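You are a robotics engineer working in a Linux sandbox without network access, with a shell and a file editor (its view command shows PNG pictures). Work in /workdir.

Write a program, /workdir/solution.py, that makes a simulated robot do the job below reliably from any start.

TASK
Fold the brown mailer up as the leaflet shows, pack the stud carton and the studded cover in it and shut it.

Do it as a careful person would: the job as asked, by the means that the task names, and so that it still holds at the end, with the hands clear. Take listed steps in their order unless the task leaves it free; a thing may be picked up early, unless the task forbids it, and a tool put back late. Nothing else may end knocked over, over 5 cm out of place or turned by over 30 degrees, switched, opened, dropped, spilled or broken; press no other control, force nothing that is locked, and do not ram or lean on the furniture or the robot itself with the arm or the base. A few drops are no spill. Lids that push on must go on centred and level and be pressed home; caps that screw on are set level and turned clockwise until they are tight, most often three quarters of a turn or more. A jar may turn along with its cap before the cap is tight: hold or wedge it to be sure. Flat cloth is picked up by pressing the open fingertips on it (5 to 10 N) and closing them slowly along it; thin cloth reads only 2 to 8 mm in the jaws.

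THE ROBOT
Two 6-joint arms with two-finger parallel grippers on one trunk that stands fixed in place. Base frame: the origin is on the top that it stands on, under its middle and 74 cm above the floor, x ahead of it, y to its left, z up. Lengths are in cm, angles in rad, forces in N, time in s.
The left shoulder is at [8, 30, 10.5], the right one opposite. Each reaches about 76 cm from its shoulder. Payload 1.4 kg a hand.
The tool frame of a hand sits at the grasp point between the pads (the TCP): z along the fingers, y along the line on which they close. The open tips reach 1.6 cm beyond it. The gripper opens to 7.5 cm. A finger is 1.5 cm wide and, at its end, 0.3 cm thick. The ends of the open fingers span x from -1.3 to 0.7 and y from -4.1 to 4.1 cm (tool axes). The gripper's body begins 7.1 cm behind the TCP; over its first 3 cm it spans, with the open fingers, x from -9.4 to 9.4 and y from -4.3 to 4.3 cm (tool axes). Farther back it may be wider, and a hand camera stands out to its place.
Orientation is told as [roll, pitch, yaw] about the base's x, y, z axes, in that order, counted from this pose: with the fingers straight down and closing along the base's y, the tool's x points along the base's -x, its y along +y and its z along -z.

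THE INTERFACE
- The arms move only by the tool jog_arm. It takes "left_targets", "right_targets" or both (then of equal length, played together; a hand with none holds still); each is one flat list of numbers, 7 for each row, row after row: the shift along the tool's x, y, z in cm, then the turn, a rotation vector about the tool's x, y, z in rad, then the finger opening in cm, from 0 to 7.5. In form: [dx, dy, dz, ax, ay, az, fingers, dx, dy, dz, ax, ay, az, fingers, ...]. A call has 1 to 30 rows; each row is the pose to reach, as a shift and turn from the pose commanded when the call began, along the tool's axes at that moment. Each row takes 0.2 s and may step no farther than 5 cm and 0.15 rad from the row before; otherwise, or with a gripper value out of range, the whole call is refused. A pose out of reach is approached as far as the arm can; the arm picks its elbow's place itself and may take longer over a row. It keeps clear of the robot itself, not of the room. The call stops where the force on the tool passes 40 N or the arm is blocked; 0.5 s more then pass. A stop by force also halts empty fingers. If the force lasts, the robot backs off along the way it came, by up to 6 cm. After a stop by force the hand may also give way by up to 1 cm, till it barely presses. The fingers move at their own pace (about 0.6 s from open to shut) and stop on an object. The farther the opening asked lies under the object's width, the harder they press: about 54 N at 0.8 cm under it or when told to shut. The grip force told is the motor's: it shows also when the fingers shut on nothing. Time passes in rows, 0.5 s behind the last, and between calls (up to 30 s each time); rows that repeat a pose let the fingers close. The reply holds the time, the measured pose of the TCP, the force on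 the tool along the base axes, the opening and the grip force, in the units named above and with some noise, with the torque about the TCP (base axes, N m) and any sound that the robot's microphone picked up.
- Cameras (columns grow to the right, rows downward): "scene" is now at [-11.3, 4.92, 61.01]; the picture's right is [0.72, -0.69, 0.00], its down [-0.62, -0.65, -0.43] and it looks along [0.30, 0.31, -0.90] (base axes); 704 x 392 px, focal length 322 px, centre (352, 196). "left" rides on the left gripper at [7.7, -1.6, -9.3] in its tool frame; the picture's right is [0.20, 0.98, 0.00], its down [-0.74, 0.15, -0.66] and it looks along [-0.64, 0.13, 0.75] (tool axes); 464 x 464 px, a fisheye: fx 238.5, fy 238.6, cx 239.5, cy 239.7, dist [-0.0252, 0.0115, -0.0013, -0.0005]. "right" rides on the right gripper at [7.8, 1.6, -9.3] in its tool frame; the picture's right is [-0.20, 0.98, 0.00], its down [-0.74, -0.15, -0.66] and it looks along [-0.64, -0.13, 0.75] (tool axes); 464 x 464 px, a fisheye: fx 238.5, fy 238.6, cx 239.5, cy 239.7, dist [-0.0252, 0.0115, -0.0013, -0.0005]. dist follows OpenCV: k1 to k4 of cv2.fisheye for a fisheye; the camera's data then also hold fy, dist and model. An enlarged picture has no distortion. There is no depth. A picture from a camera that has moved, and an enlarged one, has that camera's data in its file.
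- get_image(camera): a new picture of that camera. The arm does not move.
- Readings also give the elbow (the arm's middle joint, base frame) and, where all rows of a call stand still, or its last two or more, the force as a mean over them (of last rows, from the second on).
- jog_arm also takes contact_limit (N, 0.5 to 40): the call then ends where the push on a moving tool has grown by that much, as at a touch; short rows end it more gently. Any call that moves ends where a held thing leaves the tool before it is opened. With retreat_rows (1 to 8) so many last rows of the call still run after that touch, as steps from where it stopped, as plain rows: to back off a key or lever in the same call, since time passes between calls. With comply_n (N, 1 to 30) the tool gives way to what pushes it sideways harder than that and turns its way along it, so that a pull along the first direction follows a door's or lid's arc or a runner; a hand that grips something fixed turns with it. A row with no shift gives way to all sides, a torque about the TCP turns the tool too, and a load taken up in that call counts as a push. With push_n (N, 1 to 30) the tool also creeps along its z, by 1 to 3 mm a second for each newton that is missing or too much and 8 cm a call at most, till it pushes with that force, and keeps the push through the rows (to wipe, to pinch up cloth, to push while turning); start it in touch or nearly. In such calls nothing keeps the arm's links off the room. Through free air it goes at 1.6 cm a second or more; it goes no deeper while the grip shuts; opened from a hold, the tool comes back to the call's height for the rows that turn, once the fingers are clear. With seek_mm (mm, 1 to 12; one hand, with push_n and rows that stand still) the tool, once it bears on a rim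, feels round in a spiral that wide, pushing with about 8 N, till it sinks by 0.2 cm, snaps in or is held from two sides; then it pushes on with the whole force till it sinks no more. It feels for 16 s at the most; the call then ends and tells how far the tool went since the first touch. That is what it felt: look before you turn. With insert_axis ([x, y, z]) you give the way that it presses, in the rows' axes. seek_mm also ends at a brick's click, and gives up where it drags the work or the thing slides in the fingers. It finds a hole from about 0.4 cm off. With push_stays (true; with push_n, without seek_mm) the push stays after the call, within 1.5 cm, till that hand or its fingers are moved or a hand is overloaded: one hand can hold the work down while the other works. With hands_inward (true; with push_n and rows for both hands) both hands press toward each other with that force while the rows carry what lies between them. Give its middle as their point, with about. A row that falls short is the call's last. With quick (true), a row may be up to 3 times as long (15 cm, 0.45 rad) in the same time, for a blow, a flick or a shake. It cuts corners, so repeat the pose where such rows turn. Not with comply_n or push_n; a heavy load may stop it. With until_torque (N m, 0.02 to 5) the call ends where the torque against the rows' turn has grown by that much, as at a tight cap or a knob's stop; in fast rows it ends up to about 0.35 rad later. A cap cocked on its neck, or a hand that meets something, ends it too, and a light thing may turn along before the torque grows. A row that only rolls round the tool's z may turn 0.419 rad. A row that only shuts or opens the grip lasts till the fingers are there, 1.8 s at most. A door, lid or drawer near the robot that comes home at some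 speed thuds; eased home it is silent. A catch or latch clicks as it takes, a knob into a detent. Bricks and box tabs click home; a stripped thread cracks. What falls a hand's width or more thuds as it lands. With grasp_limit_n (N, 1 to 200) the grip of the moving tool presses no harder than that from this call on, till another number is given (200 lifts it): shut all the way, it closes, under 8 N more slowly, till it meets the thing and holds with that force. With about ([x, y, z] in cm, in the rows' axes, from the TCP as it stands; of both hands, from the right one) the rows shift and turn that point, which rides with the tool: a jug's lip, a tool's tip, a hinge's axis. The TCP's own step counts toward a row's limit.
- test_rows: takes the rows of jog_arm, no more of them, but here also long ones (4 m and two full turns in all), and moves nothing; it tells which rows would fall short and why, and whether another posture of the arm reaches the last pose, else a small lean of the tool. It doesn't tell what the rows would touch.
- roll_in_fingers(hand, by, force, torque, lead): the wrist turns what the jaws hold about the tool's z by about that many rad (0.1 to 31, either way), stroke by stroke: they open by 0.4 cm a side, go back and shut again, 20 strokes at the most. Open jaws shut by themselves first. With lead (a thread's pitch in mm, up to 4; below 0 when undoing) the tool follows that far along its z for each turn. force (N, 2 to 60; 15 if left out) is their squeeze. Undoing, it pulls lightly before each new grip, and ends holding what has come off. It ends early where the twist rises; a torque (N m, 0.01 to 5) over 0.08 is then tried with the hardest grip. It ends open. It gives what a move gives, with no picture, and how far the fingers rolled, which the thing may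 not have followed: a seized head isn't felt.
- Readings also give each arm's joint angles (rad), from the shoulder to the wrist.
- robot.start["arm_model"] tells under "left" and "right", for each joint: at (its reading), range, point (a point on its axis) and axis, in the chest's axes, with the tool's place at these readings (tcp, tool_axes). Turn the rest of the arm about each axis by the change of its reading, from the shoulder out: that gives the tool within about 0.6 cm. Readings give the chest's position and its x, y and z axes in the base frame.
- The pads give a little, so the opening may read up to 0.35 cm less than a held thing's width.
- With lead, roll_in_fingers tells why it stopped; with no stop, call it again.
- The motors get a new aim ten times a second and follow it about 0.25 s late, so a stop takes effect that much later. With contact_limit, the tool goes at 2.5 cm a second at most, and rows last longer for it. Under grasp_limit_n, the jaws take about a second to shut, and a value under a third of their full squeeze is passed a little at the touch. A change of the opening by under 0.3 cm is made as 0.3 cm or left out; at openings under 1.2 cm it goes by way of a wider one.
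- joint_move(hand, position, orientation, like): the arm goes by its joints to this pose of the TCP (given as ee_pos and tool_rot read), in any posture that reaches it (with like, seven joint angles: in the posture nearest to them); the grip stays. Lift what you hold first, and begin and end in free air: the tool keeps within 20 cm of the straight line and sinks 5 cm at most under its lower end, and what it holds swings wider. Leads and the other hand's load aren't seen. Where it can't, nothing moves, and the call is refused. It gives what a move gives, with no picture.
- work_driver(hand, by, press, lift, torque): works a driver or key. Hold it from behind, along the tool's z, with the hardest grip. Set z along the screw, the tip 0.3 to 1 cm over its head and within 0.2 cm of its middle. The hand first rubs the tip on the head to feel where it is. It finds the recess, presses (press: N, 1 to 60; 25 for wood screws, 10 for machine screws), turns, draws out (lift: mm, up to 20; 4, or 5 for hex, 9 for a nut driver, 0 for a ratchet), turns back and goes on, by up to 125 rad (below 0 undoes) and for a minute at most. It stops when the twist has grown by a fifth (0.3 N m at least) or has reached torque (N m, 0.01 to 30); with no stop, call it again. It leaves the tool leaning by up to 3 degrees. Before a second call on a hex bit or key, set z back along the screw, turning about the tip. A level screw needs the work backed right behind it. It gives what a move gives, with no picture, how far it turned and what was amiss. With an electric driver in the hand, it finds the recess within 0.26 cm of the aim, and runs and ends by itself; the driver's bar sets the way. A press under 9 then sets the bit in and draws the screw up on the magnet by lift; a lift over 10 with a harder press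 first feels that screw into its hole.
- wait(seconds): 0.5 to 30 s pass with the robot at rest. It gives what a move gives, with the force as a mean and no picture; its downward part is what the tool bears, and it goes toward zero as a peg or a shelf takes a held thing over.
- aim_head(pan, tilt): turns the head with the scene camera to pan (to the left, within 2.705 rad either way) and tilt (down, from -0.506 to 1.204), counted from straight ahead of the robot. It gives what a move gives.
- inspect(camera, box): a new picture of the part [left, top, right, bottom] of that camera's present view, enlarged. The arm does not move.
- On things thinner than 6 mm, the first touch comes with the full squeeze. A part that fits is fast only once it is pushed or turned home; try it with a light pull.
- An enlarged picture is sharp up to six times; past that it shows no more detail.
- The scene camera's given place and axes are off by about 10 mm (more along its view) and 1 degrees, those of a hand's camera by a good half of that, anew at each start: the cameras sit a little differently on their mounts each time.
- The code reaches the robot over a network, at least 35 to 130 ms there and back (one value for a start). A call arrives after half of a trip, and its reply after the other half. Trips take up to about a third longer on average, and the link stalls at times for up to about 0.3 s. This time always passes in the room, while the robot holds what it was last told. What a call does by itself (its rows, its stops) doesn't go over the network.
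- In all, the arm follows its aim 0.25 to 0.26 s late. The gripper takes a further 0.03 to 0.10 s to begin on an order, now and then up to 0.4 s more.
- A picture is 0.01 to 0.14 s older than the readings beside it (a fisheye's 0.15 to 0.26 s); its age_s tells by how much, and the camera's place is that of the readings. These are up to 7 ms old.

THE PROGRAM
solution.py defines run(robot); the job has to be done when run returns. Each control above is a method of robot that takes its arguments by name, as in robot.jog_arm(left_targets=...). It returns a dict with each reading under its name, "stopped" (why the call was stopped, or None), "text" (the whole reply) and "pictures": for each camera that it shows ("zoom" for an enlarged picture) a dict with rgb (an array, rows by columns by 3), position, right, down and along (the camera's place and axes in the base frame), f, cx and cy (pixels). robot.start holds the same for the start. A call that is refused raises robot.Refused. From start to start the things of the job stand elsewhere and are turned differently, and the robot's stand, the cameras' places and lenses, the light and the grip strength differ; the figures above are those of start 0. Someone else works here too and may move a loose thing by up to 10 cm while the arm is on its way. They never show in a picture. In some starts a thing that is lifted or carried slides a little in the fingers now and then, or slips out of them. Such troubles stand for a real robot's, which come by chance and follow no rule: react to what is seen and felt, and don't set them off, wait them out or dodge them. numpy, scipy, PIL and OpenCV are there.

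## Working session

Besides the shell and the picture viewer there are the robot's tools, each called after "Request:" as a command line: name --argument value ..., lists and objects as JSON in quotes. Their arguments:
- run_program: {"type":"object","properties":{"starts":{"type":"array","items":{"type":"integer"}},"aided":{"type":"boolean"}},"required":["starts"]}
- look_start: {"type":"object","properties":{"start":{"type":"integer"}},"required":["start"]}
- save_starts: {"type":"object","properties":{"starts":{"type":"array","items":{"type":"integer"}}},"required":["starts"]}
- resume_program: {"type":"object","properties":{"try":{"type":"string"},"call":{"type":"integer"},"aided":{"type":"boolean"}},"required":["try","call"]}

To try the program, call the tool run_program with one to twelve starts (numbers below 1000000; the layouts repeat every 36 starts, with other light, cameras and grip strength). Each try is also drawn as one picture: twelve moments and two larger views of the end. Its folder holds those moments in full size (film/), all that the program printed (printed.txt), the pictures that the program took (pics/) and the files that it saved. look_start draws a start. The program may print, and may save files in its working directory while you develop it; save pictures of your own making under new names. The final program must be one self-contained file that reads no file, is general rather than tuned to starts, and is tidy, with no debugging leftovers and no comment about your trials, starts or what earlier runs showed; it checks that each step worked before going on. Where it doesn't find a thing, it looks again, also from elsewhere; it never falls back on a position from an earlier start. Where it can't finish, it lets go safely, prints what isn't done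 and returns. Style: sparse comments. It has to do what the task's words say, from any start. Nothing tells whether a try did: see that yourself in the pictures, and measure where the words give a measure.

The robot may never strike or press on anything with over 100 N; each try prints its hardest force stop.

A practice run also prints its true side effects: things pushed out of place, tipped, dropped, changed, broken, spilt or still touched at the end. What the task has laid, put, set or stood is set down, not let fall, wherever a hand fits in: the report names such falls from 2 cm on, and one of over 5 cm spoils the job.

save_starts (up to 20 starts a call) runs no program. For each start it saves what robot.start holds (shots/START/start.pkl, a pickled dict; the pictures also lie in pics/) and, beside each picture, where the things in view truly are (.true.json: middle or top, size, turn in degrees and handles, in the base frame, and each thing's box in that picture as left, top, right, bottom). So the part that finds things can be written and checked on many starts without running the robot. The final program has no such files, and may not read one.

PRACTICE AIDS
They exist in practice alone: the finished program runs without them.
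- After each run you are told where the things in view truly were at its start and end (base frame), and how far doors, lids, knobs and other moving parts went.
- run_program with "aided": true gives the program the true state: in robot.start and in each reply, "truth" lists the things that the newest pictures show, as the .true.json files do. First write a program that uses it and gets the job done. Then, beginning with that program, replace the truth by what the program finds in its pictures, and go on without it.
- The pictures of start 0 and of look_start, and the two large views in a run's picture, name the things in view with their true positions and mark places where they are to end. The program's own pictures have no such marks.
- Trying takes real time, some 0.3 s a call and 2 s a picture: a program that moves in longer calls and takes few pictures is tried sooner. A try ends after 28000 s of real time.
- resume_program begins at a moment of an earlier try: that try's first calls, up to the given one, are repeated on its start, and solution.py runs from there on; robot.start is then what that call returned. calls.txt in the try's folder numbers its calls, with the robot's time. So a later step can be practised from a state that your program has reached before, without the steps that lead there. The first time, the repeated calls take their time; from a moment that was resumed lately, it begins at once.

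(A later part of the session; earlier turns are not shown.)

View /workdir/viz/a.png

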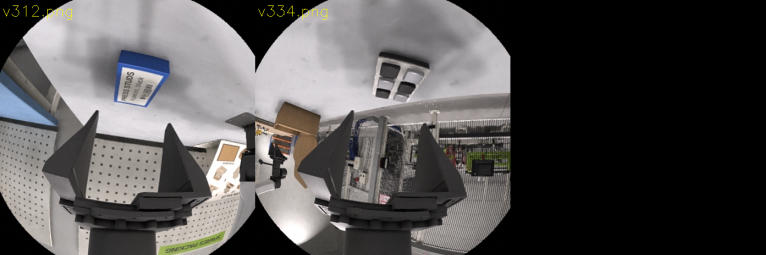

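```bash
cd /workdir; ls; ls src dev; wc -l src/*.py; cat src/10_core.py
```

```text
dev
pics
runs
shots
solution.py
src
start0
states
viz
dev:
__pycache__
cal1.pkl
cal1.py
cal2.py
cal3.py
des.py
dry.py
fake.py
h.py
kin.py
last.sh
lib.py
mont.py
ov.py
rect.py
s_lid.py
s_prep.py
short.py
sol.py
vis.py

src:
10_core.py
15_box.py
20_vision.py
30_things.py
40_job.py
45_pack.py
50_fold.py
60_lid.py
  339 src/10_core.py
   65 src/15_box.py
  124 src/20_vision.py
   43 src/30_things.py
  153 src/40_job.py
  158 src/45_pack.py
  208 src/50_fold.py
   58 src/60_lid.py
 1148 total
"""Folds the roll-end mailer, packs the carton and the cover in it and shuts it."""
import re

import cv2
import numpy as np
from scipy.optimize import least_squares
from scipy.spatial.distance import cdist
from scipy.spatial.transform import Rotation

UP = np.array([0.0, 0.0, 1.0])
DOWN = np.diag([-1.0, 1.0, -1.0])
TIP = np.array([0.15, 0.0, 1.6])  # fingertips in the tool frame; all poses below are of this point
JOINTS = [0, 1, 3, 4, 5, 6]
FRICTION_LAG = np.radians([0.25, 0.45, 0.6, 0.3, 0.45, 0.4])
OPEN = 7.5
TRUNK_RADIUS = 4.8
TOUCH = 0.4  # cm a row while meeting something hard
FINGER_BALLS = [(-0.25, 0.15, -0.5, 0.5), (-0.8, 0.3, -1.7, 0.9), (-0.5, 0.6, -3.5, 1.0), (-2.5, 0.6, -3.5, 1.0),
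                (-4.3, 0.8, -5.2, 1.2), (-0.9, 1.0, -5.2, 1.4), (-1, 1.6, -7.2, 1.8), (-4, 1.6, -7.2, 1.7),
                (-7, 1.4, -7.5, 1.5), (-9.3, 1.4, -7.8, 1.4)]
HAND_BALLS = np.array([*((x, y, -9.5, 1.7) for x in (-1, -4.6, -8.3) for y in (-2.9, 0, 2.9)), (-8.5, 0, -11.5, 1.8),
                       (-4.6, 0, -12, 3.1), (-4.6, 0, -15, 3.1), (0, -0.6, -13.8, 1), (2.5, -0.9, -13.5, 1),
                       (5, -1.3, -13.1, 1), (8.2, -1.7, -12.4, 2.1)])


class Failed(Exception):
    pass


class Lost(Failed):
    """What the hand should hold is not in it."""


def turn(vector):
    return Rotation.from_rotvec(vector).as_matrix()


def turn_of(matrix):
    return Rotation.from_matrix(matrix).as_rotvec()


def rx(deg):
    return turn([np.radians(deg), 0, 0])


def ry(deg):
    return turn([0, np.radians(deg), 0])


def rz(deg):
    return turn([0, 0, np.radians(deg)])


def sin(deg):
    return np.sin(np.radians(deg))


def cos(deg):
    return np.cos(np.radians(deg))


def bearing(v):
    return np.degrees(np.arctan2(v[1], v[0]))


def wrap(deg, period=360):
    return (deg + period / 2) % period - period / 2


def norm(v):
    return np.linalg.norm(v, axis=-1)


def unit(v):
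    v = np.asarray(v, float)
    return v / (norm(v)[..., None] + 1e-12)


def vec(*values):
    return np.array(values, float)


def between(key, table):
    """Interpolates a table of rows of numbers."""
    return [np.interp(key, list(table), column) for column in zip(*table.values())]


class Arm:
    """Kinematics of one arm. `fit` holds joint offsets, base error and camera mount error."""

    PRIOR = np.r_[0.01, 0.01, 0.015, [0.035] * 3, 0.7, 0.7, 0.3, [0.012] * 3, [0.5] * 3, [0.008] * 3]

    def __init__(self, name, start):
        model, chest = start["arm_model"][name], np.array(start["chest position"])
        self.name = name
        self.side = 1 if name == "left" else -1
        self.zero = np.array(model["at"])[JOINTS]
        self.limits = np.array(model["range"])[JOINTS].T + [[0.02], [-0.02]]
        self.easy = np.clip(self.limits, [-1.3, -0.6, 0.8, -1.3, 0.5, -2], [1.3, 1.3, 2.8, 1.5, 2.6, 2])
        self.points = np.array(model["point"])[JOINTS] + chest
        self.axes = unit(np.array(model["axis"])[JOINTS])
        self.R0 = turn(turn_of(np.array(model["tool_axes"]).T))
        self.p0 = np.array(model["tcp"]) + chest + self.R0 @ TIP
        self.base = self.points[0] * [1, 1, 0]
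        self.fit = np.zeros(18)
        self.opening = OPEN
        self.sync(start)

    def angles(self, reply):
        return np.array(reply[self.name + "_joint angles"])[JOINTS]

    def reading(self, reply):
        R = Rotation.from_euler("xyz", reply[self.name + "_tool_rot"]).as_matrix() @ DOWN
        return np.array(reply[self.name + "_ee_pos"]) + R @ TIP, R

    def sync(self, reply):
        self.q = self.angles(reply)
        self.lead = np.zeros(6)
        self.commanded = self.reading(reply)

    def chain(self, q):
        R, t, points, axes = np.eye(3), np.zeros(3), [], []
        for point, axis, step in zip(self.points, self.axes, turn(self.axes * (q - self.zero)[:, None])):
            points.append(R @ point + t)
            axes.append(R @ axis)
            R = R @ step
            t = points[-1] - R @ point
        return R @ self.p0 + t, R @ self.R0, np.array(points), np.array(axes)

    def pose(self, q=None):
        p, R, _, _ = self.chain((self.q if q is None else q) + self.fit[:6])
        lean = turn(self.fit[9:12])
        return lean @ (p - self.base) + self.base + self.fit[6:9], lean @ R

    def balls(self, q=None, opening=None):
        """The arm's shape as spheres: rows of x, y, z and radius."""
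        p, R, (_, shoulder, elbow, wrist, _, roll), axes = self.chain((self.q if q is None else q) + self.fit[:6])
        knee = elbow + 0.06 * (wrist - elbow) + 0.22 * np.cross(wrist - elbow, axes[2])
        hub = roll + 3.7 * axes[5]
        half = (self.opening if opening is None else opening) / 2
        fingers = [(x, side * (y + half), z, r) for x, y, z, r in FINGER_BALLS for side in (1, -1)]
        hand = np.vstack([fingers, HAND_BALLS * [1, self.side, 1, 1]])
        hand[:, :3] = p + hand[:, :3] @ R.T
        links = [(shoulder, elbow, 3.8, 7), (elbow - 1.5 * axes[2], knee - axes[2], 4.2, 2),
                 (elbow + 1.5 * axes[2], knee + axes[2], 4.2, 2), (knee, wrist, 3.9, 8), (wrist, hub, 3.9, 3),
                 (hub, hub + 8 * axes[4], 3.7, 4)]
        balls = np.vstack([hand] + [np.linspace([*a, r], [*b, r], count) for a, b, r, count in links])
        return balls + [*self.fit[6:9], 0]

    def solve(self, p, R, q=None):
        """Joint readings at which the fingertips truly have this pose, and the miss in cm."""
        lean = turn(self.fit[9:12]).T
        p, R = lean @ (p - self.base - self.fit[6:9]) + self.base, lean @ R
        if q is None:
            q = vec(-np.radians(bearing(p - self.base)), 0.4, 1.5, 1.0, 1.57, 0)
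        for _ in range(40):
            at, At, points, axes = self.chain(q + self.fit[:6])
            miss = np.r_[p - at, 20 * turn_of(R @ At.T)]
            if norm(miss) < 0.01:
                break
            J = np.vstack([np.cross(axes, at - points).T, 20 * axes.T])
            step = J.T @ np.linalg.solve(J @ J.T + np.eye(6), miss)
            q = np.clip(q + step * min(1, 0.5 / np.abs(step).max()), *self.limits)
        return q, norm(miss)

    def line(self, q, goal, count):
        """Joint rows along the straight line from q to the goal pose."""
        p, R = self.pose(q)
        swing, rows = turn_of(R.T @ goal[1]), []
        for f in np.arange(1, count + 1) / count:
            q, miss = self.solve(p + f * (goal[0] - p), R @ turn(f * swing), q)
            if miss > 1.5:
                raise Failed(f"the {self.name} arm cannot reach {np.round(goal[0], 1)}")
            rows.append(q)
        return rows

    def targets(self, rows):
        """jog_arm numbers for these rows; each joint is led by what friction makes it lag."""
        p0, R0 = self.commanded
        numbers = []
        for q, opening in rows:
            self.lead = np.clip(self.lead + 2 * (q - self.q), -FRICTION_LAG, FRICTION_LAG)
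            self.q, self.opening = q, float(np.clip(opening, 0, OPEN))
            self.commanded = p, R = self.chain(q + self.lead)[:2]
            numbers += [*(R0.T @ (p - R @ TIP - p0) + TIP), *turn_of(R0.T @ R), self.opening]
        return [round(float(x), 5) for x in numbers]


class Rig:
    """Both arms and the cameras, in one calibrated frame."""

    HEAD_PRIOR = np.r_[1.5, 0.7, 0.7, [0.015] * 3]

    def __init__(self, robot):
        self.robot = robot
        self.last = robot.start
        self.left, self.right = self.arms = Arm("left", robot.start), Arm("right", robot.start)
        self.head_fit = np.zeros(6)
        self.clicks = 0

    def call(self, control, **arguments):
        reply = getattr(self.robot, control)(**arguments)
        self.last = {**self.last, **reply, "pictures": None}
        self.clicks += str(reply.get("heard")).count("click")
        return reply

    def where(self, arm):
        return arm.pose(arm.angles(self.last))

    def gap(self, arm):
        return self.last[arm.name + "_opening"]

    def play(self, rows, hold=0, loaded=False, **options):
        """Plays {arm: [(joints, opening), ...]}. Card that shifts in the jaws stops a call; the rest then follows."""
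        total = max(len(r) for r in rows.values()) + hold
        rows = {arm: r + r[-1:] * (total - len(r)) for arm, r in rows.items()}
        while any(rows.values()):
            targets = {arm.name + "_targets": arm.targets(r[:30]) for arm, r in rows.items()}
            reply = self.call("jog_arm", **targets, **options)
            stopped = reply["stopped"] or "out of reach" * ("out of reach" in reply["text"])
            if not stopped:
                rows = {arm: r[30:] for arm, r in rows.items()}
                continue
            for arm in rows:
                arm.sync(self.last)
            row = re.search(r"row (\d+).*left the tool", stopped)
            if not row:
                raise Failed(f"a move ended early ({stopped})")
            if loaded:
                raise Lost
            for arm, r in rows.items():
                (q, opening), *rest = r[int(row[1]) - 1:]
                rows[arm] = [(x, opening) for x in self.joint_rows(arm, arm.q, q)] + rest

    def go(self, ways, step=1.5, hold=0, **options):
        """Moves {arm: [(place, axes, opening[, step]), ...]} on straight lines, the arms in step."""
        rows = {arm: [(arm.q, arm.opening)] for arm in ways}
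        for i in range(max(len(way) for way in ways.values())):
            goals = {arm: way[min(i, len(way) - 1)] for arm, way in ways.items()}
            count = 1
            for arm, goal in goals.items():
                p, R = arm.pose(rows[arm][-1][0])
                pace = (*goal, step)[3]
                count = max(count, norm(goal[0] - p) / pace, abs(goal[2] - rows[arm][-1][1]) / (2 * pace),
                            norm(turn_of(R.T @ goal[1])) / min(0.1, 0.1 * pace))
            count = int(np.ceil(count - 0.01))
            for arm, goal in goals.items():
                q, opening = rows[arm][-1]
                rows[arm] += zip(arm.line(q, goal, count), np.linspace(opening, goal[2], count + 1)[1:])
        self.play({arm: r[1:] for arm, r in rows.items()}, hold, **options)

    def trace(self, arm, way, most=3.0, **options):
        """Follows poses against a spring, leading each by what the soft arm fell short before."""
        lead = np.zeros(3)
        for p, *rest in way:
            self.go({arm: [(p + lead, *rest)]}, **options)
            lead = np.clip(lead + 0.8 * (p - self.where(arm)[0]), -most, most)

    def room(self, balls, others):
        """How far these spheres stay from other spheres, the table, the trunk and the leaflet."""
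        trunk = norm(balls[:, :2]) - TRUNK_RADIUS
        nearest = np.min([(cdist(balls[:, :3], others[:, :3]) - others[:, 3]).min(1),
                          balls[:, 2], trunk, balls[:, 0] + 4 + 0.3 * balls[:, 2]], 0)
        return (nearest - balls[:, 3]).min()

    def joint_rows(self, arm, a, b):
        poses = [arm.pose(q) for q in np.linspace(a, b, 7)]
        count = max(max(norm(p - P) / 3.5, norm(turn_of(r.T @ R)) / 0.11) for (p, r), (P, R) in zip(poses, poses[1:]))
        return list(np.linspace(a, b, int(6 * count) + 2)[1:])

    def route(self, arm, goal, opening):
        """Joint rows to the goal through free air, by way of other postures if need be."""
        other = self.right if arm is self.left else self.left
        others = np.vstack([other.balls() + [0, 0, 0, 1], self.obstacles()])

        def room(q):
            return min(self.room(arm.balls(q, width), others) for width in {opening, arm.opening})

        ends = [(q, room(q) - 0.3) for q in (arm.q, goal)]

        def free(a, b):
            count = int(np.abs(b - a).max() / 0.05) + 2
            postures = np.linspace(a, b, count)[np.argsort(np.arange(count) * 0.618 % 1)[::-1]]
            return all(room(q) > min(2, *(r + 3 * np.abs(q - end).max() for end, r in ends)) for q in postures)

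        way, random = [arm.q, goal], np.random.default_rng(0)
        for spread in np.linspace(0.1, 0.9, 1500):
            if all(free(a, b) for a, b in zip(way, way[1:])):
                return [(q, opening) for a, b in zip(way, way[1:]) for q in self.joint_rows(arm, a, b)]
            shares = np.sort(random.uniform(0, 1, (1 + (spread > 0.25), 1)), 0)
            detour = random.normal(0, spread, 6) + random.normal(0, spread / 3, (len(shares), 6))
            way = [arm.q, *np.clip(arm.q + shares * (goal - arm.q) + detour, *arm.easy), goal]
        raise Failed(f"no free way was found for the {arm.name} arm")

    def swing(self, goals):
        """Moves {arm: (place, axes, opening)} through free air, one arm after the other."""
        for arm, (p, R, opening, *_) in goals.items():
            q, miss = arm.solve(p, R)
            if miss > 1.5:
                raise Failed(f"the {arm.name} arm cannot reach {np.round(p, 1)}")
            if np.abs(q - arm.q).max() > 0.01 or opening != arm.opening:
                self.play({arm: self.route(arm, q, opening)})

    def shifted(self, arm, by, opening=None):
        p, R = arm.pose()
        return p + by, R, arm.opening if opening is None else opening

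    def aim(self, point):
        offset = point - vec(-10, 0, 61)
        tilt = np.arctan2(-offset[2], norm(offset[:2]))
        self.call("aim_head", pan=float(np.radians(bearing(offset))), tilt=float(min(tilt, 1.2)))

    def picture(self, camera="scene", box=None):
        if box is None:
            data = self.call("get_image", camera=camera)["pictures"][camera]
        else:
            data = self.call("inspect", camera=camera, box=[int(b) for b in box])["pictures"]["zoom"]
        view = View(data, camera, self.last)
        view.p, view.R = self.camera_pose(view)
        return view

    def close_up(self, view, point, half):
        """An enlarged picture of what lies within `half` cm of a point in the head camera's present view."""
        pixel, size = view.project(point), view.f[0] * half / ((point - view.p) @ view.R[:, 2])
        return self.picture(box=np.clip([pixel - size, pixel + size], 0, view.rgb.shape[1::-1]).ravel())

    def camera_pose(self, view):
        p, R = view.told
        if view.camera == "scene":
            pan, tilt = np.degrees(view.reply["head pan, tilt"])
            head = rz(pan) @ ry(tilt)
            return p + head @ self.head_fit[:3], turn(head @ self.head_fit[3:]) @ R
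        arm = getattr(self, view.camera)
        read_p, read_R = arm.reading(view.reply)
        true_p, true_R = arm.pose(arm.angles(view.reply))
        return (true_p + true_R @ (read_R.T @ (p - read_p) + arm.fit[12:15]),
                true_R @ turn(arm.fit[15:]) @ read_R.T @ R)
```

```bash
cd /workdir; cat src/15_box.py src/20_vision.py src/30_things.py
```

```text
THICK = 0.3


def blank_panels():
    """Name: parent, a point and the direction of its crease, and its outline on the flat blank.

    X runs from the floor's middle toward the lid, Y to the left. Paired panels are named (kind, side).
    """
    def both(*points):
        return [*points, *((x, -y) for x, y in points[::-1])]

    ear = [(12.05, 10.5), (11.8, 13.74), (10.46, 16.24), (6.88, 16.24), (6.48, 15.85), (6.48, 10.5)]
    panels = {
        "floor": (None, (0, 0), (0, 1), both((-6.15, 10.83), (6.15, 10.83))),
        "front": ("floor", (-6.15, 0), (0, 1), both((-12.28, 10.5), (-6.15, 10.5))),
        "back": ("floor", (6.15, 0), (0, -1), both((6.15, 10.5), (12.24, 10.5))),
        "lid": ("back", (12.24, 0), (0, -1), both((12.24, 9.7), (24.26, 9.7))),
        "flap": ("lid", (24.26, 0), (0, -1), both((24.26, 9.22), (27.5, 9.22), (28.6, 8.93), (29.4, 8.12), (29.7, 7)))}
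    for side in (1, -1):
        for kind, parent, y, outline in [
                ("front ear", "front", 10.5, [(-x, y) for x, y in ear]),
                ("back ear", "back", 10.5, ear),
                ("outer", "floor", 10.83, [(-6.24, 10.83), (-6.24, 16.94), (6.24, 16.94), (6.24, 10.83)]),
                ("top", ("outer", side), 16.94, [(-5.9, 16.94), (-5.9, 17.6), (5.9, 17.6), (5.9, 16.94)]),
                ("inner", ("top", side), 17.6, [(-5.88, 17.6), (-5.67, 23.5), (5.67, 23.5), (5.88, 17.6)]),
                ("wing", "lid", 9.7, [(12.6, 9.7), (12.75, 10.67), (13.35, 11.8), (14.25, 12.7), (15.9, 13.85),
                                      (17.65, 14.85), (21.8, 14.85), (23.62, 9.7)])]:
            panels[kind, side] = parent, (0, side * y), (side, 0), [(x, side * y) for x, y in outline]
    return panels


PANELS = blank_panels()


def placed(points, place):
    """Points of a thing's own frame in the base frame; place is x, y and yaw in degrees."""
    return np.asarray(points, float) @ rz(place[2]).T + vec(place[0], place[1], 0)


def lifted(points, z=0.0):
    return np.c_[points, np.full(len(points), z)]


def panel_frames(place, folds):
    """For each panel the turn and shift that carry it from the flat blank to where it is."""
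    frames = {None: (rz(place[2]), vec(place[0], place[1], 0))}
    turns = turn([np.radians(folds.get(name, 0)) * vec(*axis, 0) for name, (_, _, axis, _) in PANELS.items()])
    for (name, (parent, point, _, _)), step in zip(PANELS.items(), turns):
        (R, t), point = frames[parent], vec(*point, THICK / 2)
        frames[name] = R @ step, t + R @ (point - step @ point)
    return frames


def panel_points(outline, spacing=1.4):
    """Points that cover a convex outline."""
    outline = np.array(outline)
    rim = np.vstack([np.linspace(a, b, int(norm(b - a) / spacing) + 1, endpoint=False)
                     for a, b in zip(outline, np.roll(outline, -1, 0))])
    return lifted(np.vstack([rim + share * (rim.mean(0) - rim) for share in (0, 0.35, 0.7)]), THICK / 2)


PANEL_POINTS = {name: panel_points(panel[3]) for name, panel in PANELS.items()}


class View:
    """A picture with its camera; the columns of R are right, down and along."""

    def __init__(self, data, camera, reply):
        self.camera, self.reply = camera, reply
        self.rgb = np.asarray(data["rgb"])
        self.told = np.array(data["position"]), turn(turn_of(np.c_[data["right"], data["down"], data["along"]]))
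        self.p, self.R = self.told
        self.f = vec(data["f"], data.get("fy", data["f"]))
        self.centre = vec(data["cx"], data["cy"])
        self.dist = np.array(data["dist"]) if data.get("model") == "fisheye" else None
        colour = self.rgb.astype(np.float32) + 4
        self.light = colour.mean(2)
        warmth = np.log(colour[..., 0] / colour[..., 2])
        grey = (self.light > 70) & (self.light < 245) & (np.abs(warmth) < 0.25)
        self.warmth = warmth - (np.median(warmth[grey]) if grey.sum() > 500 else 0)
        self.card = np.clip(self.warmth / 0.4, 0, 1) * np.clip((self.light - 40) / 60, 0, 1)

    def project(self, points, nudge=np.zeros(6)):
        local = (points - self.p - nudge[:3]) @ turn(nudge[3:]) @ self.R
        if self.dist is None:
            scale = 1 / np.maximum(local[..., 2], 1e-3)
        else:
            radius = norm(local[..., :2])
            angle = np.arctan2(radius, local[..., 2])
            scale = angle * np.polyval(np.r_[self.dist[::-1], 1], angle ** 2) / np.maximum(radius, 1e-9)
        return self.centre + self.f * local[..., :2] * scale[..., None]

    def sees(self, pixels, margin=1):
        return np.all((pixels > margin) & (pixels < np.array(self.rgb.shape[1::-1]) - margin), -1)


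def sample(image, pixels):
    grid = np.clip(pixels - 0.5, -9, 9999).astype(np.float32)
    return cv2.remap(image, grid[..., 0], grid[..., 1], cv2.INTER_LINEAR)


# Half of the blank's outline: X from the floor's middle toward the lid, Y sideways.
OUTLINE = np.array([
    (-12.28, 1.05), (-12.28, 10.52), (-12.05, 10.52), (-11.8, 13.74), (-10.46, 16.24), (-6.88, 16.24),
    (-6.48, 15.85), (-6.24, 16.0), (-6.24, 16.94), (-5.9, 16.94), (-5.67, 23.5), (-4.5, 23.5), (-4.3, 23.8),
    (-2.3, 23.8), (-2.1, 23.5), (2.1, 23.5), (2.3, 23.8), (4.3, 23.8), (4.5, 23.5), (5.67, 23.5), (5.9, 16.94),
    (6.24, 16.94), (6.24, 16.0), (6.48, 15.85), (6.88, 16.24), (10.46, 16.24), (11.8, 13.74), (12.0, 10.7),
    (12.4, 10.6), (12.75, 10.67), (13.35, 11.8), (14.25, 12.7), (15.9, 13.85), (17.65, 14.85), (21.8, 14.85),
    (23.62, 9.7), (24.26, 9.7), (24.4, 9.22), (27.5, 9.22), (28.6, 8.93), (29.4, 8.12), (29.7, 7.0), (29.7, 0)])
BLANK = np.vstack([OUTLINE, OUTLINE[::-1] * [1, -1]])


def rim_points(polygon, spacing=0.6):
    """Points along the longer sides of a clockwise polygon, with their outward normals."""
    points, normals = [], []
    for a, b in zip(polygon, polygon[1:]):
        count, along = int(norm(b - a) / spacing), unit(b - a)
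        points += [a + (b - a) * (i + 0.5) / count for i in range(count)]
        normals += [(-along[1], along[0])] * count
    return np.array(points), np.array(normals)


def find_blank(views):
    """Rough place of the flat blank by matching its shape in a plan view, and the match's quality."""
    xs, ys = np.arange(-40, 90.0), np.arange(-95, 95.0)
    ground = np.dstack([*np.meshgrid(xs, ys), np.full((len(ys), len(xs)), THICK)])
    votes = np.zeros(ground.shape[:2], np.float32)
    for view in views:
        pixels = view.project(ground)
        votes += (sample(view.light, pixels) > 70) * np.sign(sample(view.card, pixels) - 0.5)
    votes = np.clip(votes, -0.5, 1)
    best = 0, 0, None
    for yaw in range(0, 360, 3):
        shape = np.zeros((71, 71), np.uint8)
        corners = placed(lifted(BLANK), (35, 35, yaw))[:, :2]
        cv2.fillPoly(shape, [np.int32(corners * 16)], 1, shift=4)
        pattern = 2 * np.float32(shape) - cv2.dilate(shape, np.ones((7, 7), np.uint8))
        _, score, _, (i, j) = cv2.minMaxLoc(cv2.matchTemplate(votes, pattern / int(shape.sum()), cv2.TM_CCORR))
        if score > best[0]:
            visible = (votes[j:j + 71, i:i + 71][shape > 0] != 0).mean()
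            best = score, score / max(visible, 0.6), vec(xs[i + 35], ys[j + 35], yaw)
    return best[1:]


def card_edges(view, points, normals, nudge, reach):
    """Where the card ends in the picture, searched across each given piece of its edge."""
    pixels = view.project(points, nudge)
    along = unit(view.project(points + 0.05 * np.cross(normals, UP), nudge) - pixels)
    across = along[:, ::-1] * [1, -1]
    across *= np.sign(((view.project(points + 0.05 * normals, nudge) - pixels) * across).sum(1))[:, None]
    steps = np.arange(-reach - 3, reach + 3.01, 0.5)
    lines = pixels[:, None] + steps[:, None] * across[:, None]
    drop = cv2.filter2D(sample(view.card, lines), -1, np.float32([[1, 1, 1, 1, 0, -1, -1, -1, -1]]) / 4)[:, 6:-6]
    steps = steps[6:-6]
    score = drop * (sample(view.light, lines)[:, 12:] > 65) * (1 - 0.3 * np.abs(steps) / reach)
    rows, i = np.arange(len(points)), score.argmax(1)
    good = (score[rows, i] > 0.45) & (i > 0) & (i < len(steps) - 1)
    i = np.clip(i, 1, len(steps) - 2)
    a, b, c = drop[rows, i - 1], drop[rows, i], drop[rows, i + 1]
    offset = steps[i] + 0.5 * np.clip(0.5 * (a - c) / np.minimum(a - 2 * b + c, -1e-6), -1, 1)
    return pixels + offset[:, None] * across, across, good


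def sight_blank(view, place, reaches=(30, 20, 10, 5, 3, 3)):
    """The camera's pose in the flat blank's frame, with a weight matrix; None if it shows too little."""
    points, normals = rim_points(BLANK)
    points, normals = placed(lifted(points, THICK), place), lifted(normals) @ rz(place[2]).T
    points[:, 2] -= 0.6 * THICK * (((view.p - points) * normals).sum(1) > 0)
    nudge = np.zeros(6)
    for reach in reaches:
        found, across, good = card_edges(view, points, normals, nudge, reach)
        if good.sum() < 60:
            return None

        def misses(x):
            return np.r_[((view.project(points[good], x) - found[good]) * across[good]).sum(1),
                         x * np.repeat([0.1, 1], 3) * reach]

        fit = least_squares(misses, nudge, loss="cauchy", f_scale=max(0.5, reach / 6))
        nudge = fit.x
    if np.median(np.abs(fit.fun)) > 0.5:
        return None
    back = rz(-place[2])
    spread = np.linalg.inv(fit.jac.T @ fit.jac) + np.diag(np.repeat([0.04, 0.0015], 3) ** 2)
    weight = np.linalg.inv(np.linalg.cholesky(spread)) @ np.kron(np.eye(2), back.T)
    return back @ (view.p + nudge[:3] - vec(*place[:2], 0)), back @ turn(nudge[3:]) @ view.R, weight




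THINGS = {"carton": vec(8.5, 5.0, 2.0), "cover": vec(7.8, 5.4, 1.7)}


def top_corners(name, place):
    return placed(THINGS[name] * [(x, y, 1) for x in (0.5, -0.5) for y in (0.5, -0.5)], place)


def thing_pattern(name, yaw, cell):
    """Plan of a thing's marks (the carton's blue rim, the cover's dark studs) and of the area that counts."""
    ticks = cell * np.arange(-int(5.2 / cell), int(5.2 / cell) + 1)
    spots = np.dstack(np.meshgrid(ticks, ticks)) @ rz(yaw)[:2, :2]

    def depth(middle, half):
        return (half - np.abs(spots - middle)).min(2)

    if name == "carton":
        marks, area = -depth(0, (3.78, 2.05)), depth(0, (4.25, 2.5))
    else:
        marks = np.max([depth(stud, 0.92) for stud in [(0, 1.25), (2.5, -1.25), (-2.5, -1.25)]], 0)
        area = depth(0, (3.65, 2.45))
    return np.float32(np.clip(0.5 + marks / (cell + 0.15), 0, 1)), np.float32(area > 0)


def find_thing(view, name, middle, reach):
    """The best match for a thing within `reach` (x, y) of `middle`: its quality and place."""
    blue = np.clip(-view.warmth, 0, 0.8) * np.clip(view.rgb[..., 2] / np.float32(50), 0, 1)
    marks = blue if name == "carton" else -view.light / 90
    place, turns = vec(*middle[:2], 0), np.arange(0, 180 if name == "carton" else 360, 8)
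    for cell in (0.3, 0.08):
        xs, ys = (np.arange(m - r - 5.2, m + r + 5.2, cell) for m, r in zip(place, reach))
        pixels = view.project(np.dstack([*np.meshgrid(xs, ys), np.full((len(ys), len(xs)), THINGS[name][2])]))
        grain = np.random.default_rng(0).normal(0, 0.06, pixels.shape[:2])  # keeps faint texture from matching
        plan = np.float32(sample(marks, pixels) + grain * np.where(view.sees(pixels), 1, 10))
        score = 0
        for yaw in place[2] + turns:
            pattern, area = thing_pattern(name, yaw, cell)
            _, best, _, (i, j) = cv2.minMaxLoc(cv2.matchTemplate(plan, pattern, cv2.TM_CCOEFF_NORMED, mask=area))
            if best > score:
                score, place = best, vec(xs[i + len(area) // 2], ys[j + len(area) // 2], yaw)
        reach, turns = (0.6, 0.6), np.arange(-7, 8)
    return score, place
```

```bash
cd /workdir; cat src/40_job.py src/45_pack.py
```

```text
WORK_PLACE = vec(25.5, 0)
LEANS = (-30, -15, 0, 15, 27, 38)
PACKING_LEAN = 36  # keeps the hand off the upright lid
PARKING_SPOTS = sorted(((x, y) for x in range(8, 31, 2) for y in range(37, 56, 2)), key=lambda spot: spot[1] - 0.3 * spot[0])
PASSING_SPOTS = sorted(((x, y) for x in range(12, 31, 2) for y in range(-4, 13, 2)), key=lambda spot: abs(spot[1]))


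def upright(heading, lean=0.0, toward=0.0):
    """Fingers down with the camera looking along `heading`, the wrist leaning `lean` degrees `toward` a bearing."""
    return turn(np.radians(lean) * vec(-sin(toward), cos(toward), 0)) @ rz(heading) @ DOWN


def over(place, lean, z, opening=OPEN, step=1.5):
    """The pose that grips a thing lying at this place across its width, raised by z."""
    return vec(*place[:2], z), upright(place[2], lean, place[2] + 180), opening, step


def hand_hull(p, R):
    corners = [(x, y * side, z) for x, y, z in [(0, 4.1, 0), (-4.8, 4.3, -4.2), (-9.5, 4.3, -6.8), (9.3, 3.6, -9.9)]
               for side in (1, -1)]
    return p + np.array(corners) @ R.T


class Job(Rig):
    def __init__(self, robot):
        super().__init__(robot)
        self.places = []     # where the flat blank has lain
        self.sightings = []  # (view, index into places, camera pose on the blank)
        self.box = None
        self.folds = {}      # crease angles by panel
        self.grips = {}      # where each hand holds the box
        self.things = {}     # places of what is to be packed

    def obstacles(self):
        balls = [np.zeros((1, 4))] + [lifted(placed([(-2, 0, 0), (2, 0, 0)], at), 3.3) for at in self.things.values()]
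        if self.box is not None:
            frames = panel_frames(self.box, self.folds)
            balls += [lifted(points @ frames[name][0].T + frames[name][1], 0.2) for name, points in PANEL_POINTS.items()]
        return np.vstack(balls)

    def rest_pose(self, arm):
        return vec(26, 46 * arm.side, 13), upright(20 * arm.side), OPEN

    def note_blank(self, view):
        sighting = sight_blank(view, self.places[-1])
        if sighting:
            self.sightings.append((view, len(self.places) - 1, sighting))
        return sighting is not None

    def calibrate(self):
        """Fits the arms, the cameras and the blank's places to all sightings of the flat blank."""
        prior = np.r_[Arm.PRIOR, Arm.PRIOR, self.HEAD_PRIOR]

        def misses(x):
            self.left.fit, self.right.fit, self.head_fit = np.split(x[:42] * prior, [18, 36])
            self.places = list(x[42:].reshape(-1, 3).copy())
            out = [x[:42]]
            for view, index, (p, R, weight) in self.sightings:
                place = self.places[index]
                at, At = self.camera_pose(view)
                back = rz(-place[2])
                out.append(weight @ np.r_[back @ (at - vec(*place[:2], 0)) - p, turn_of(back @ At @ R.T)])
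            return np.concatenate(out)

        guess = np.r_[np.r_[self.left.fit, self.right.fit, self.head_fit] / prior, np.ravel(self.places)]
        self.res = misses(least_squares(misses, guess, loss="soft_l1", f_scale=2, ftol=1e-3, max_nfev=12).x)
        self.box = self.places[-1]

    def locate_blank(self):
        """Finds the flat blank with the head camera, near its last place first."""
        spots = [vec(20, 25, 0), vec(20, -25, 0), vec(30, 0, 0), vec(15, 55, 0), vec(15, -55, 0)]
        if self.box is not None:
            spots.insert(0, placed((6, 0, 0), self.box))
        views = []
        for spot in spots:
            self.aim(spot)
            views.append(self.picture())
            score, place = find_blank(views)
            self.log("blank", score, place)
            if score > 0.8:
                self.places.append(place)
                if sum(self.note_blank(view) for view in views):
                    return self.calibrate()
                self.places.pop()
        raise Failed("the flat mailer was not found")

    def rest(self, *arms):
        self.swing({arm: self.rest_pose(arm) for arm in arms or self.arms})

    def survey(self, arm, count):
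        """Looks at the flat blank with a hand camera from varied postures."""
        random, middle = np.random.default_rng(len(self.sightings)), placed((4, 0, 0), self.box)
        for _ in range(3000):
            p = middle + random.uniform([-12, -30, 7], [16, 30, 14])
            R = upright(bearing(middle - p) + random.uniform(-50, 50), random.uniform(0, 55), random.uniform(0, 360))
            eye, sight = p + R @ [7.5, 0, -11], R @ [-0.64, 0, 0.77]
            if unit(middle - eye) @ sight < cos(30) or not 15 < norm(p - arm.base) < 42:
                continue
            q, miss = arm.solve(p, R)
            if miss > 0.05 or not 0.5 < np.abs(q - arm.q).max() < 1.8:
                continue
            swept = np.vstack([hand_hull(*arm.pose(x)) for x in np.linspace(arm.q, q, 8)])
            if swept[:, 2].min() < 4.5 or swept[:, 0].min() < 9 or norm((swept - arm.base)[:, :2]).min() < 10:
                continue
            self.swing({arm: (p, R, OPEN)})
            self.call("wait", seconds=0.5)
            self.note_blank(self.picture(arm.name))
            count -= 1
            if not count:
                break
        self.go({arm: [self.shifted(arm, 2 * UP)]})
        self.rest(arm)

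    def drag(self, touches, goal):
        """Slides the blank toward a place, pressing on it at {arm: point of the blank}."""
        def at(arm, place, z, step=1.5):
            p = placed(touches[arm], place) + z * UP
            return p, upright(0.7 * bearing(p - arm.base)), 0, step

        self.swing({arm: at(arm, self.box, 5) for arm in touches})
        self.go({arm: [at(arm, self.box, 1), at(arm, self.box, -0.7, TOUCH),
                       *(at(arm, place, -0.7) for place in np.linspace(self.box, goal, 7)[1:])] for arm in touches})
        for _ in range(2):  # friction makes the soft arms trail
            self.go({arm: [self.shifted(arm, np.clip((at(arm, goal, 0)[0] - self.where(arm)[0]) * [1, 1, 0], -3, 3))]
                     for arm in touches})
            for arm in touches: self.rep(arm)
        self.go({arm: [at(arm, goal, -0.7), at(arm, goal, 5)] for arm in touches})
        self.rest(*touches)
        self.box = goal
        self.locate_blank()
        self.show(f"{goal} {self.box}")

    def square_blank(self):
        """Brings the blank between the arms, lid away. Strokes overshoot, as the fingers slip and trail."""
        spots = [vec(x, y, 0) * side for x, y in [(9.3, 12.3), (0, 14.5), (-9.3, 12.3)] for side in (1, -1)]
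        for _ in range(16):
            x, y, yaw = self.box
            swing = wrap(-yaw - 100) + 100
            shift = WORK_PLACE - self.box[:2]
            if norm(shift) < 1.5 and abs(swing) < 5:
                return
            if norm(shift) > 5:
                shift[1] *= shift[0] < 4  # first out from the leaflet's foot
                shift = 1.1 * shift + 1.5 * unit(shift)
                self.drag({self.left if y > 0 else self.right: (3, 0, 0)}, self.box + [*shift, 0])
                continue
            swing = np.clip(1.3 * swing + np.clip(3 * swing, -10, 10), -100, 100)
            spot = min(spots, key=lambda p: abs(wrap(bearing(p) + yaw + 0.2 * swing - 90)))
            begin = wrap(bearing(spot) + yaw - 90)
            self.drag({arm: arm.side * spot for arm in self.arms},
                      self.box + [*(1.5 * shift), np.clip(swing, -72 - begin, 72 - begin)])
        raise Failed("the mailer could not be laid square")


    def spot_thing(self, name):
        """Looks for a thing with the head camera, where it was last first."""
        spots = [vec(18, 35, 0), vec(20, -25, 0)]
        if name in self.things:
            spots.insert(0, self.things[name] * [1, 1, 0])
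        for spot in spots:
            self.aim(spot)
            view = self.picture()
            score, place = find_thing(view, name, (22, 0), (28, 82))
            if score > 0.5:
                score, place = find_thing(self.close_up(view, vec(*place[:2], 1), 11), name, place, (1, 1))
            self.log(name, score, place, self.miss(name, place))
            if score > 0.76:
                self.things[name] = place
                return True
        return False

    def locate_thing(self, name):
        """Finds a thing; the arms, which may hide it, take other postures between the looks."""
        if self.spot_thing(name):
            return
        for x, y, heading in [(26, 46, 20), (36, 22, -10), (14, 60, 60)]:
            self.swing({arm: (vec(x, y * arm.side, 13), upright(heading * arm.side), OPEN) for arm in self.arms})
            if self.spot_thing(name):
                return self.rest()
        raise Failed(f"the {name} was not found")

    def margin(self, arm, pose):
        """How well a pose keeps from the arm's limits, its own base, the trunk and the leaflet."""
        q, miss = arm.solve(*pose[:2])
        balls = arm.balls(q, OPEN)
        hand, own = balls[:36], np.vstack([balls[36:43], [[*arm.base[:2], 3, 4.5]]])
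        return min(4 - 20 * miss, 1 + 10 * np.abs(q - arm.limits).min(),
                   (cdist(hand[:, :3], own[:, :3]) - own[:, 3] - hand[:, 3:]).min() - 1,
                   (norm(balls[:, :2]) - balls[:, 3]).min() - TRUNK_RADIUS - 1,
                   (balls[:, 0] + 7 + 0.3 * balls[:, 2] - balls[:, 3]).min())

    def ease(self, arm, name, place, lean):
        """The least margin of a grip on a thing at this place, its yaw being the hand's heading."""
        hand = arm.balls(arm.solve(*over(place, lean, 0)[:2])[0], OPEN)[:36]
        gaps = [(cdist(hand[:, :3], top_corners(other, at)) - hand[:, 3:]).min() + 1
                for other, at in self.things.items() if other != name]
        return min(gaps + [self.margin(arm, over(place, lean, z)) for z in (0, 6)])

    def best_grip(self, arm, name, leans):
        """The margin, the turn against the thing's yaw and the lean of the best grip."""
        return max((self.ease(arm, name, self.things[name] + [0, 0, flip], lean) - 0.01 * abs(lean), flip, lean)
                   for flip in (0, 180) for lean in leans)

    def pick(self, arm, name, flip, lean):
        """Takes a thing after a last look from the hand, and returns where; None if it is not there."""
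        place = self.things[name] + [0, 0, flip]
        self.swing({arm: over(place, lean, 6)})
        self.call("wait", seconds=0.5)
        view = self.picture(arm.name)
        score, seen = find_thing(view, name, place, (4, 4))
        self.log("hand", name, score, seen, self.miss(name, seen)); self.save(view)
        along, across, twist = (seen - place) @ rz(place[2])
        if score < 0.6 or abs(along) > 1.8 or abs(across) > 1.5 or abs(wrap(twist, 180)) > 10:
            return None
        place = place + rz(place[2]) @ vec(0.3 * along, 0.8 * across, 0.5 * wrap(twist, 180))
        self.trace(arm, [over(place, lean, 4), over(place, lean, 2.8), over(place, lean, 0.1, step=0.6)], 1)
        self.go({arm: [self.shifted(arm, 0, 0)]}, hold=3, grasp_limit_n=25)
        self.rep(arm); self.log(self.last[arm.name + "_finger_force"])
        return place

    def holds(self, arm, name):
        return abs(self.gap(arm) - THINGS[name][1]) < 0.7

    def haul(self, arm, name, lean, begin, end):
        """Carries a thing low over the table, on an arc round the arm's base."""
        def polar(place):
            out = place[:2] - arm.base[:2]
            return norm(out), bearing(out), wrap(place[2] - bearing(out))

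        def arc(bulge):
            stations = np.linspace(polar(begin), polar(end), 8) + np.outer(sin(np.linspace(0, 180, 8)), (bulge, 0, 0))
            return [arm.base + [r * cos(angle), r * sin(angle), angle + roll] for r, angle, roll in stations]

        places = max(map(arc, (0, -3, 3, -6, 6, 9)),
                     key=lambda way: min(2, *(self.margin(arm, over(place, lean, 2)) for place in way[1:-1])))
        others = [at[:2] for other, at in self.things.items() if other != name]
        z = 3.3 if cdist(np.array(places)[:, :2], others).min() < 10 else 1.7
        self.go({arm: [over(place, lean, z, 0, 2.5) for place in places]}, loaded=True)

    def set_down(self, arm, name, place, lean, floor=0.0):
        self.trace(arm, [over(place, lean, floor + 1.2, 0), over(place, lean, floor - 0.2, 0, TOUCH)], 1, loaded=True)
        self.rep(arm)
        opening = THINGS[name][1] + 1.2
        self.go({arm: [self.shifted(arm, 0, opening)]}, hold=2)
        self.go({arm: [over(place, lean, 3, opening), over(place, lean, 9, opening)]}, grasp_limit_n=200)

    def free_place(self, arm, name, lean, spots, wanted):
        """The first of the spots where the arm can leave a thing so that `wanted` holds for its place."""
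        others = self.things.copy()
        del self.things[name]
        taken, self.things = self.obstacles(), others
        for spot in spots:
            if (norm(taken[:, :2] - spot) - taken[:, 3]).min() > 6.3:
                margin, yaw = max((min(self.ease(arm, name, vec(*spot, yaw), lean), wanted(vec(*spot, yaw))), yaw)
                                  for yaw in range(-180, 180, 15))
                if margin > 1:
                    return vec(*spot, yaw)
        raise Failed(f"there is no free place for the {name}")

    def park(self, name):
        """Gets a thing out of the work area, to where the left hand can take it for packing."""
        def takes(place, lean):
            return max(self.ease(self.left, name, place + [0, 0, flip], lean) for flip in (0, 180))

        for _ in range(8):
            if self.things[name][1] > 34.5 and takes(self.things[name], PACKING_LEAN) > 0.5:
                return
            arm = max(self.arms, key=lambda a: min(self.best_grip(a, name, LEANS)[0], 0.3) + 0.01 * a.side)
            _, flip, lean = self.best_grip(arm, name, LEANS)
            if arm is self.left:
                goal = self.free_place(arm, name, lean, PARKING_SPOTS, lambda place: takes(place, PACKING_LEAN))
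            else:
                goal = self.free_place(arm, name, lean, PASSING_SPOTS, lambda place: takes(place, 0))
            self.log("park", name, arm.name, _, flip, lean, goal)
            self.transfer(arm, name, flip, lean, goal)
            self.locate_thing(name)
        raise Failed(f"the {name} could not be moved aside")

    def transfer(self, arm, name, flip, lean, goal, gate=None):
        """Moves a thing to the goal, from the gate on over the box's wall. Ends at rest, whatever came of it."""
        try:
            place = self.pick(arm, name, flip, lean)
            if place is None or not self.holds(arm, name):
                raise Lost
            self.haul(arm, name, lean, place, goal if gate is None else gate)
            if gate is not None:
                self.go({arm: [over(gate, lean, 8.3, 0, 2.5), over(goal, lean, 8.3, 0, 2.5)]}, loaded=True)
            self.set_down(arm, name, goal, lean, 0 if gate is None else THICK)
            self.things[name] = goal
        except Lost:
            self.log("LOST")
            self.go({arm: [self.shifted(arm, 0, 6.6), self.shifted(arm, max(0, 9 - arm.pose()[0][2]) * UP, 6.6)]},
                    grasp_limit_n=200)
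        if gate is not None and norm((arm.pose()[0] - self.box)[:2]) < 16:
            self.go({arm: [over(gate, lean, 9, arm.opening, 2.5)]})
        self.rest(arm)

    def packed(self, name):
        corners = (top_corners(name, self.things[name]) - self.box) @ rz(self.box[2])
        return np.all(np.abs(corners[:, :2]) < (5.7, 9.2))

    def pack(self, name, y):
        for _ in range(5):
            self.locate_thing(name)
            if self.packed(name):
                return
            if norm((self.things[name] - self.box)[:2]) > 12 and self.best_grip(self.left, name, [PACKING_LEAN])[0] < 0:
                self.park(name)
            goal, gate = (placed((0.3, side, 0), self.box) + self.box[2] * UP for side in (y, 18.5))
            self.transfer(self.left, name, self.best_grip(self.left, name, [PACKING_LEAN])[1], PACKING_LEAN, goal, gate)
        raise Failed(f"the {name} could not be packed")
```

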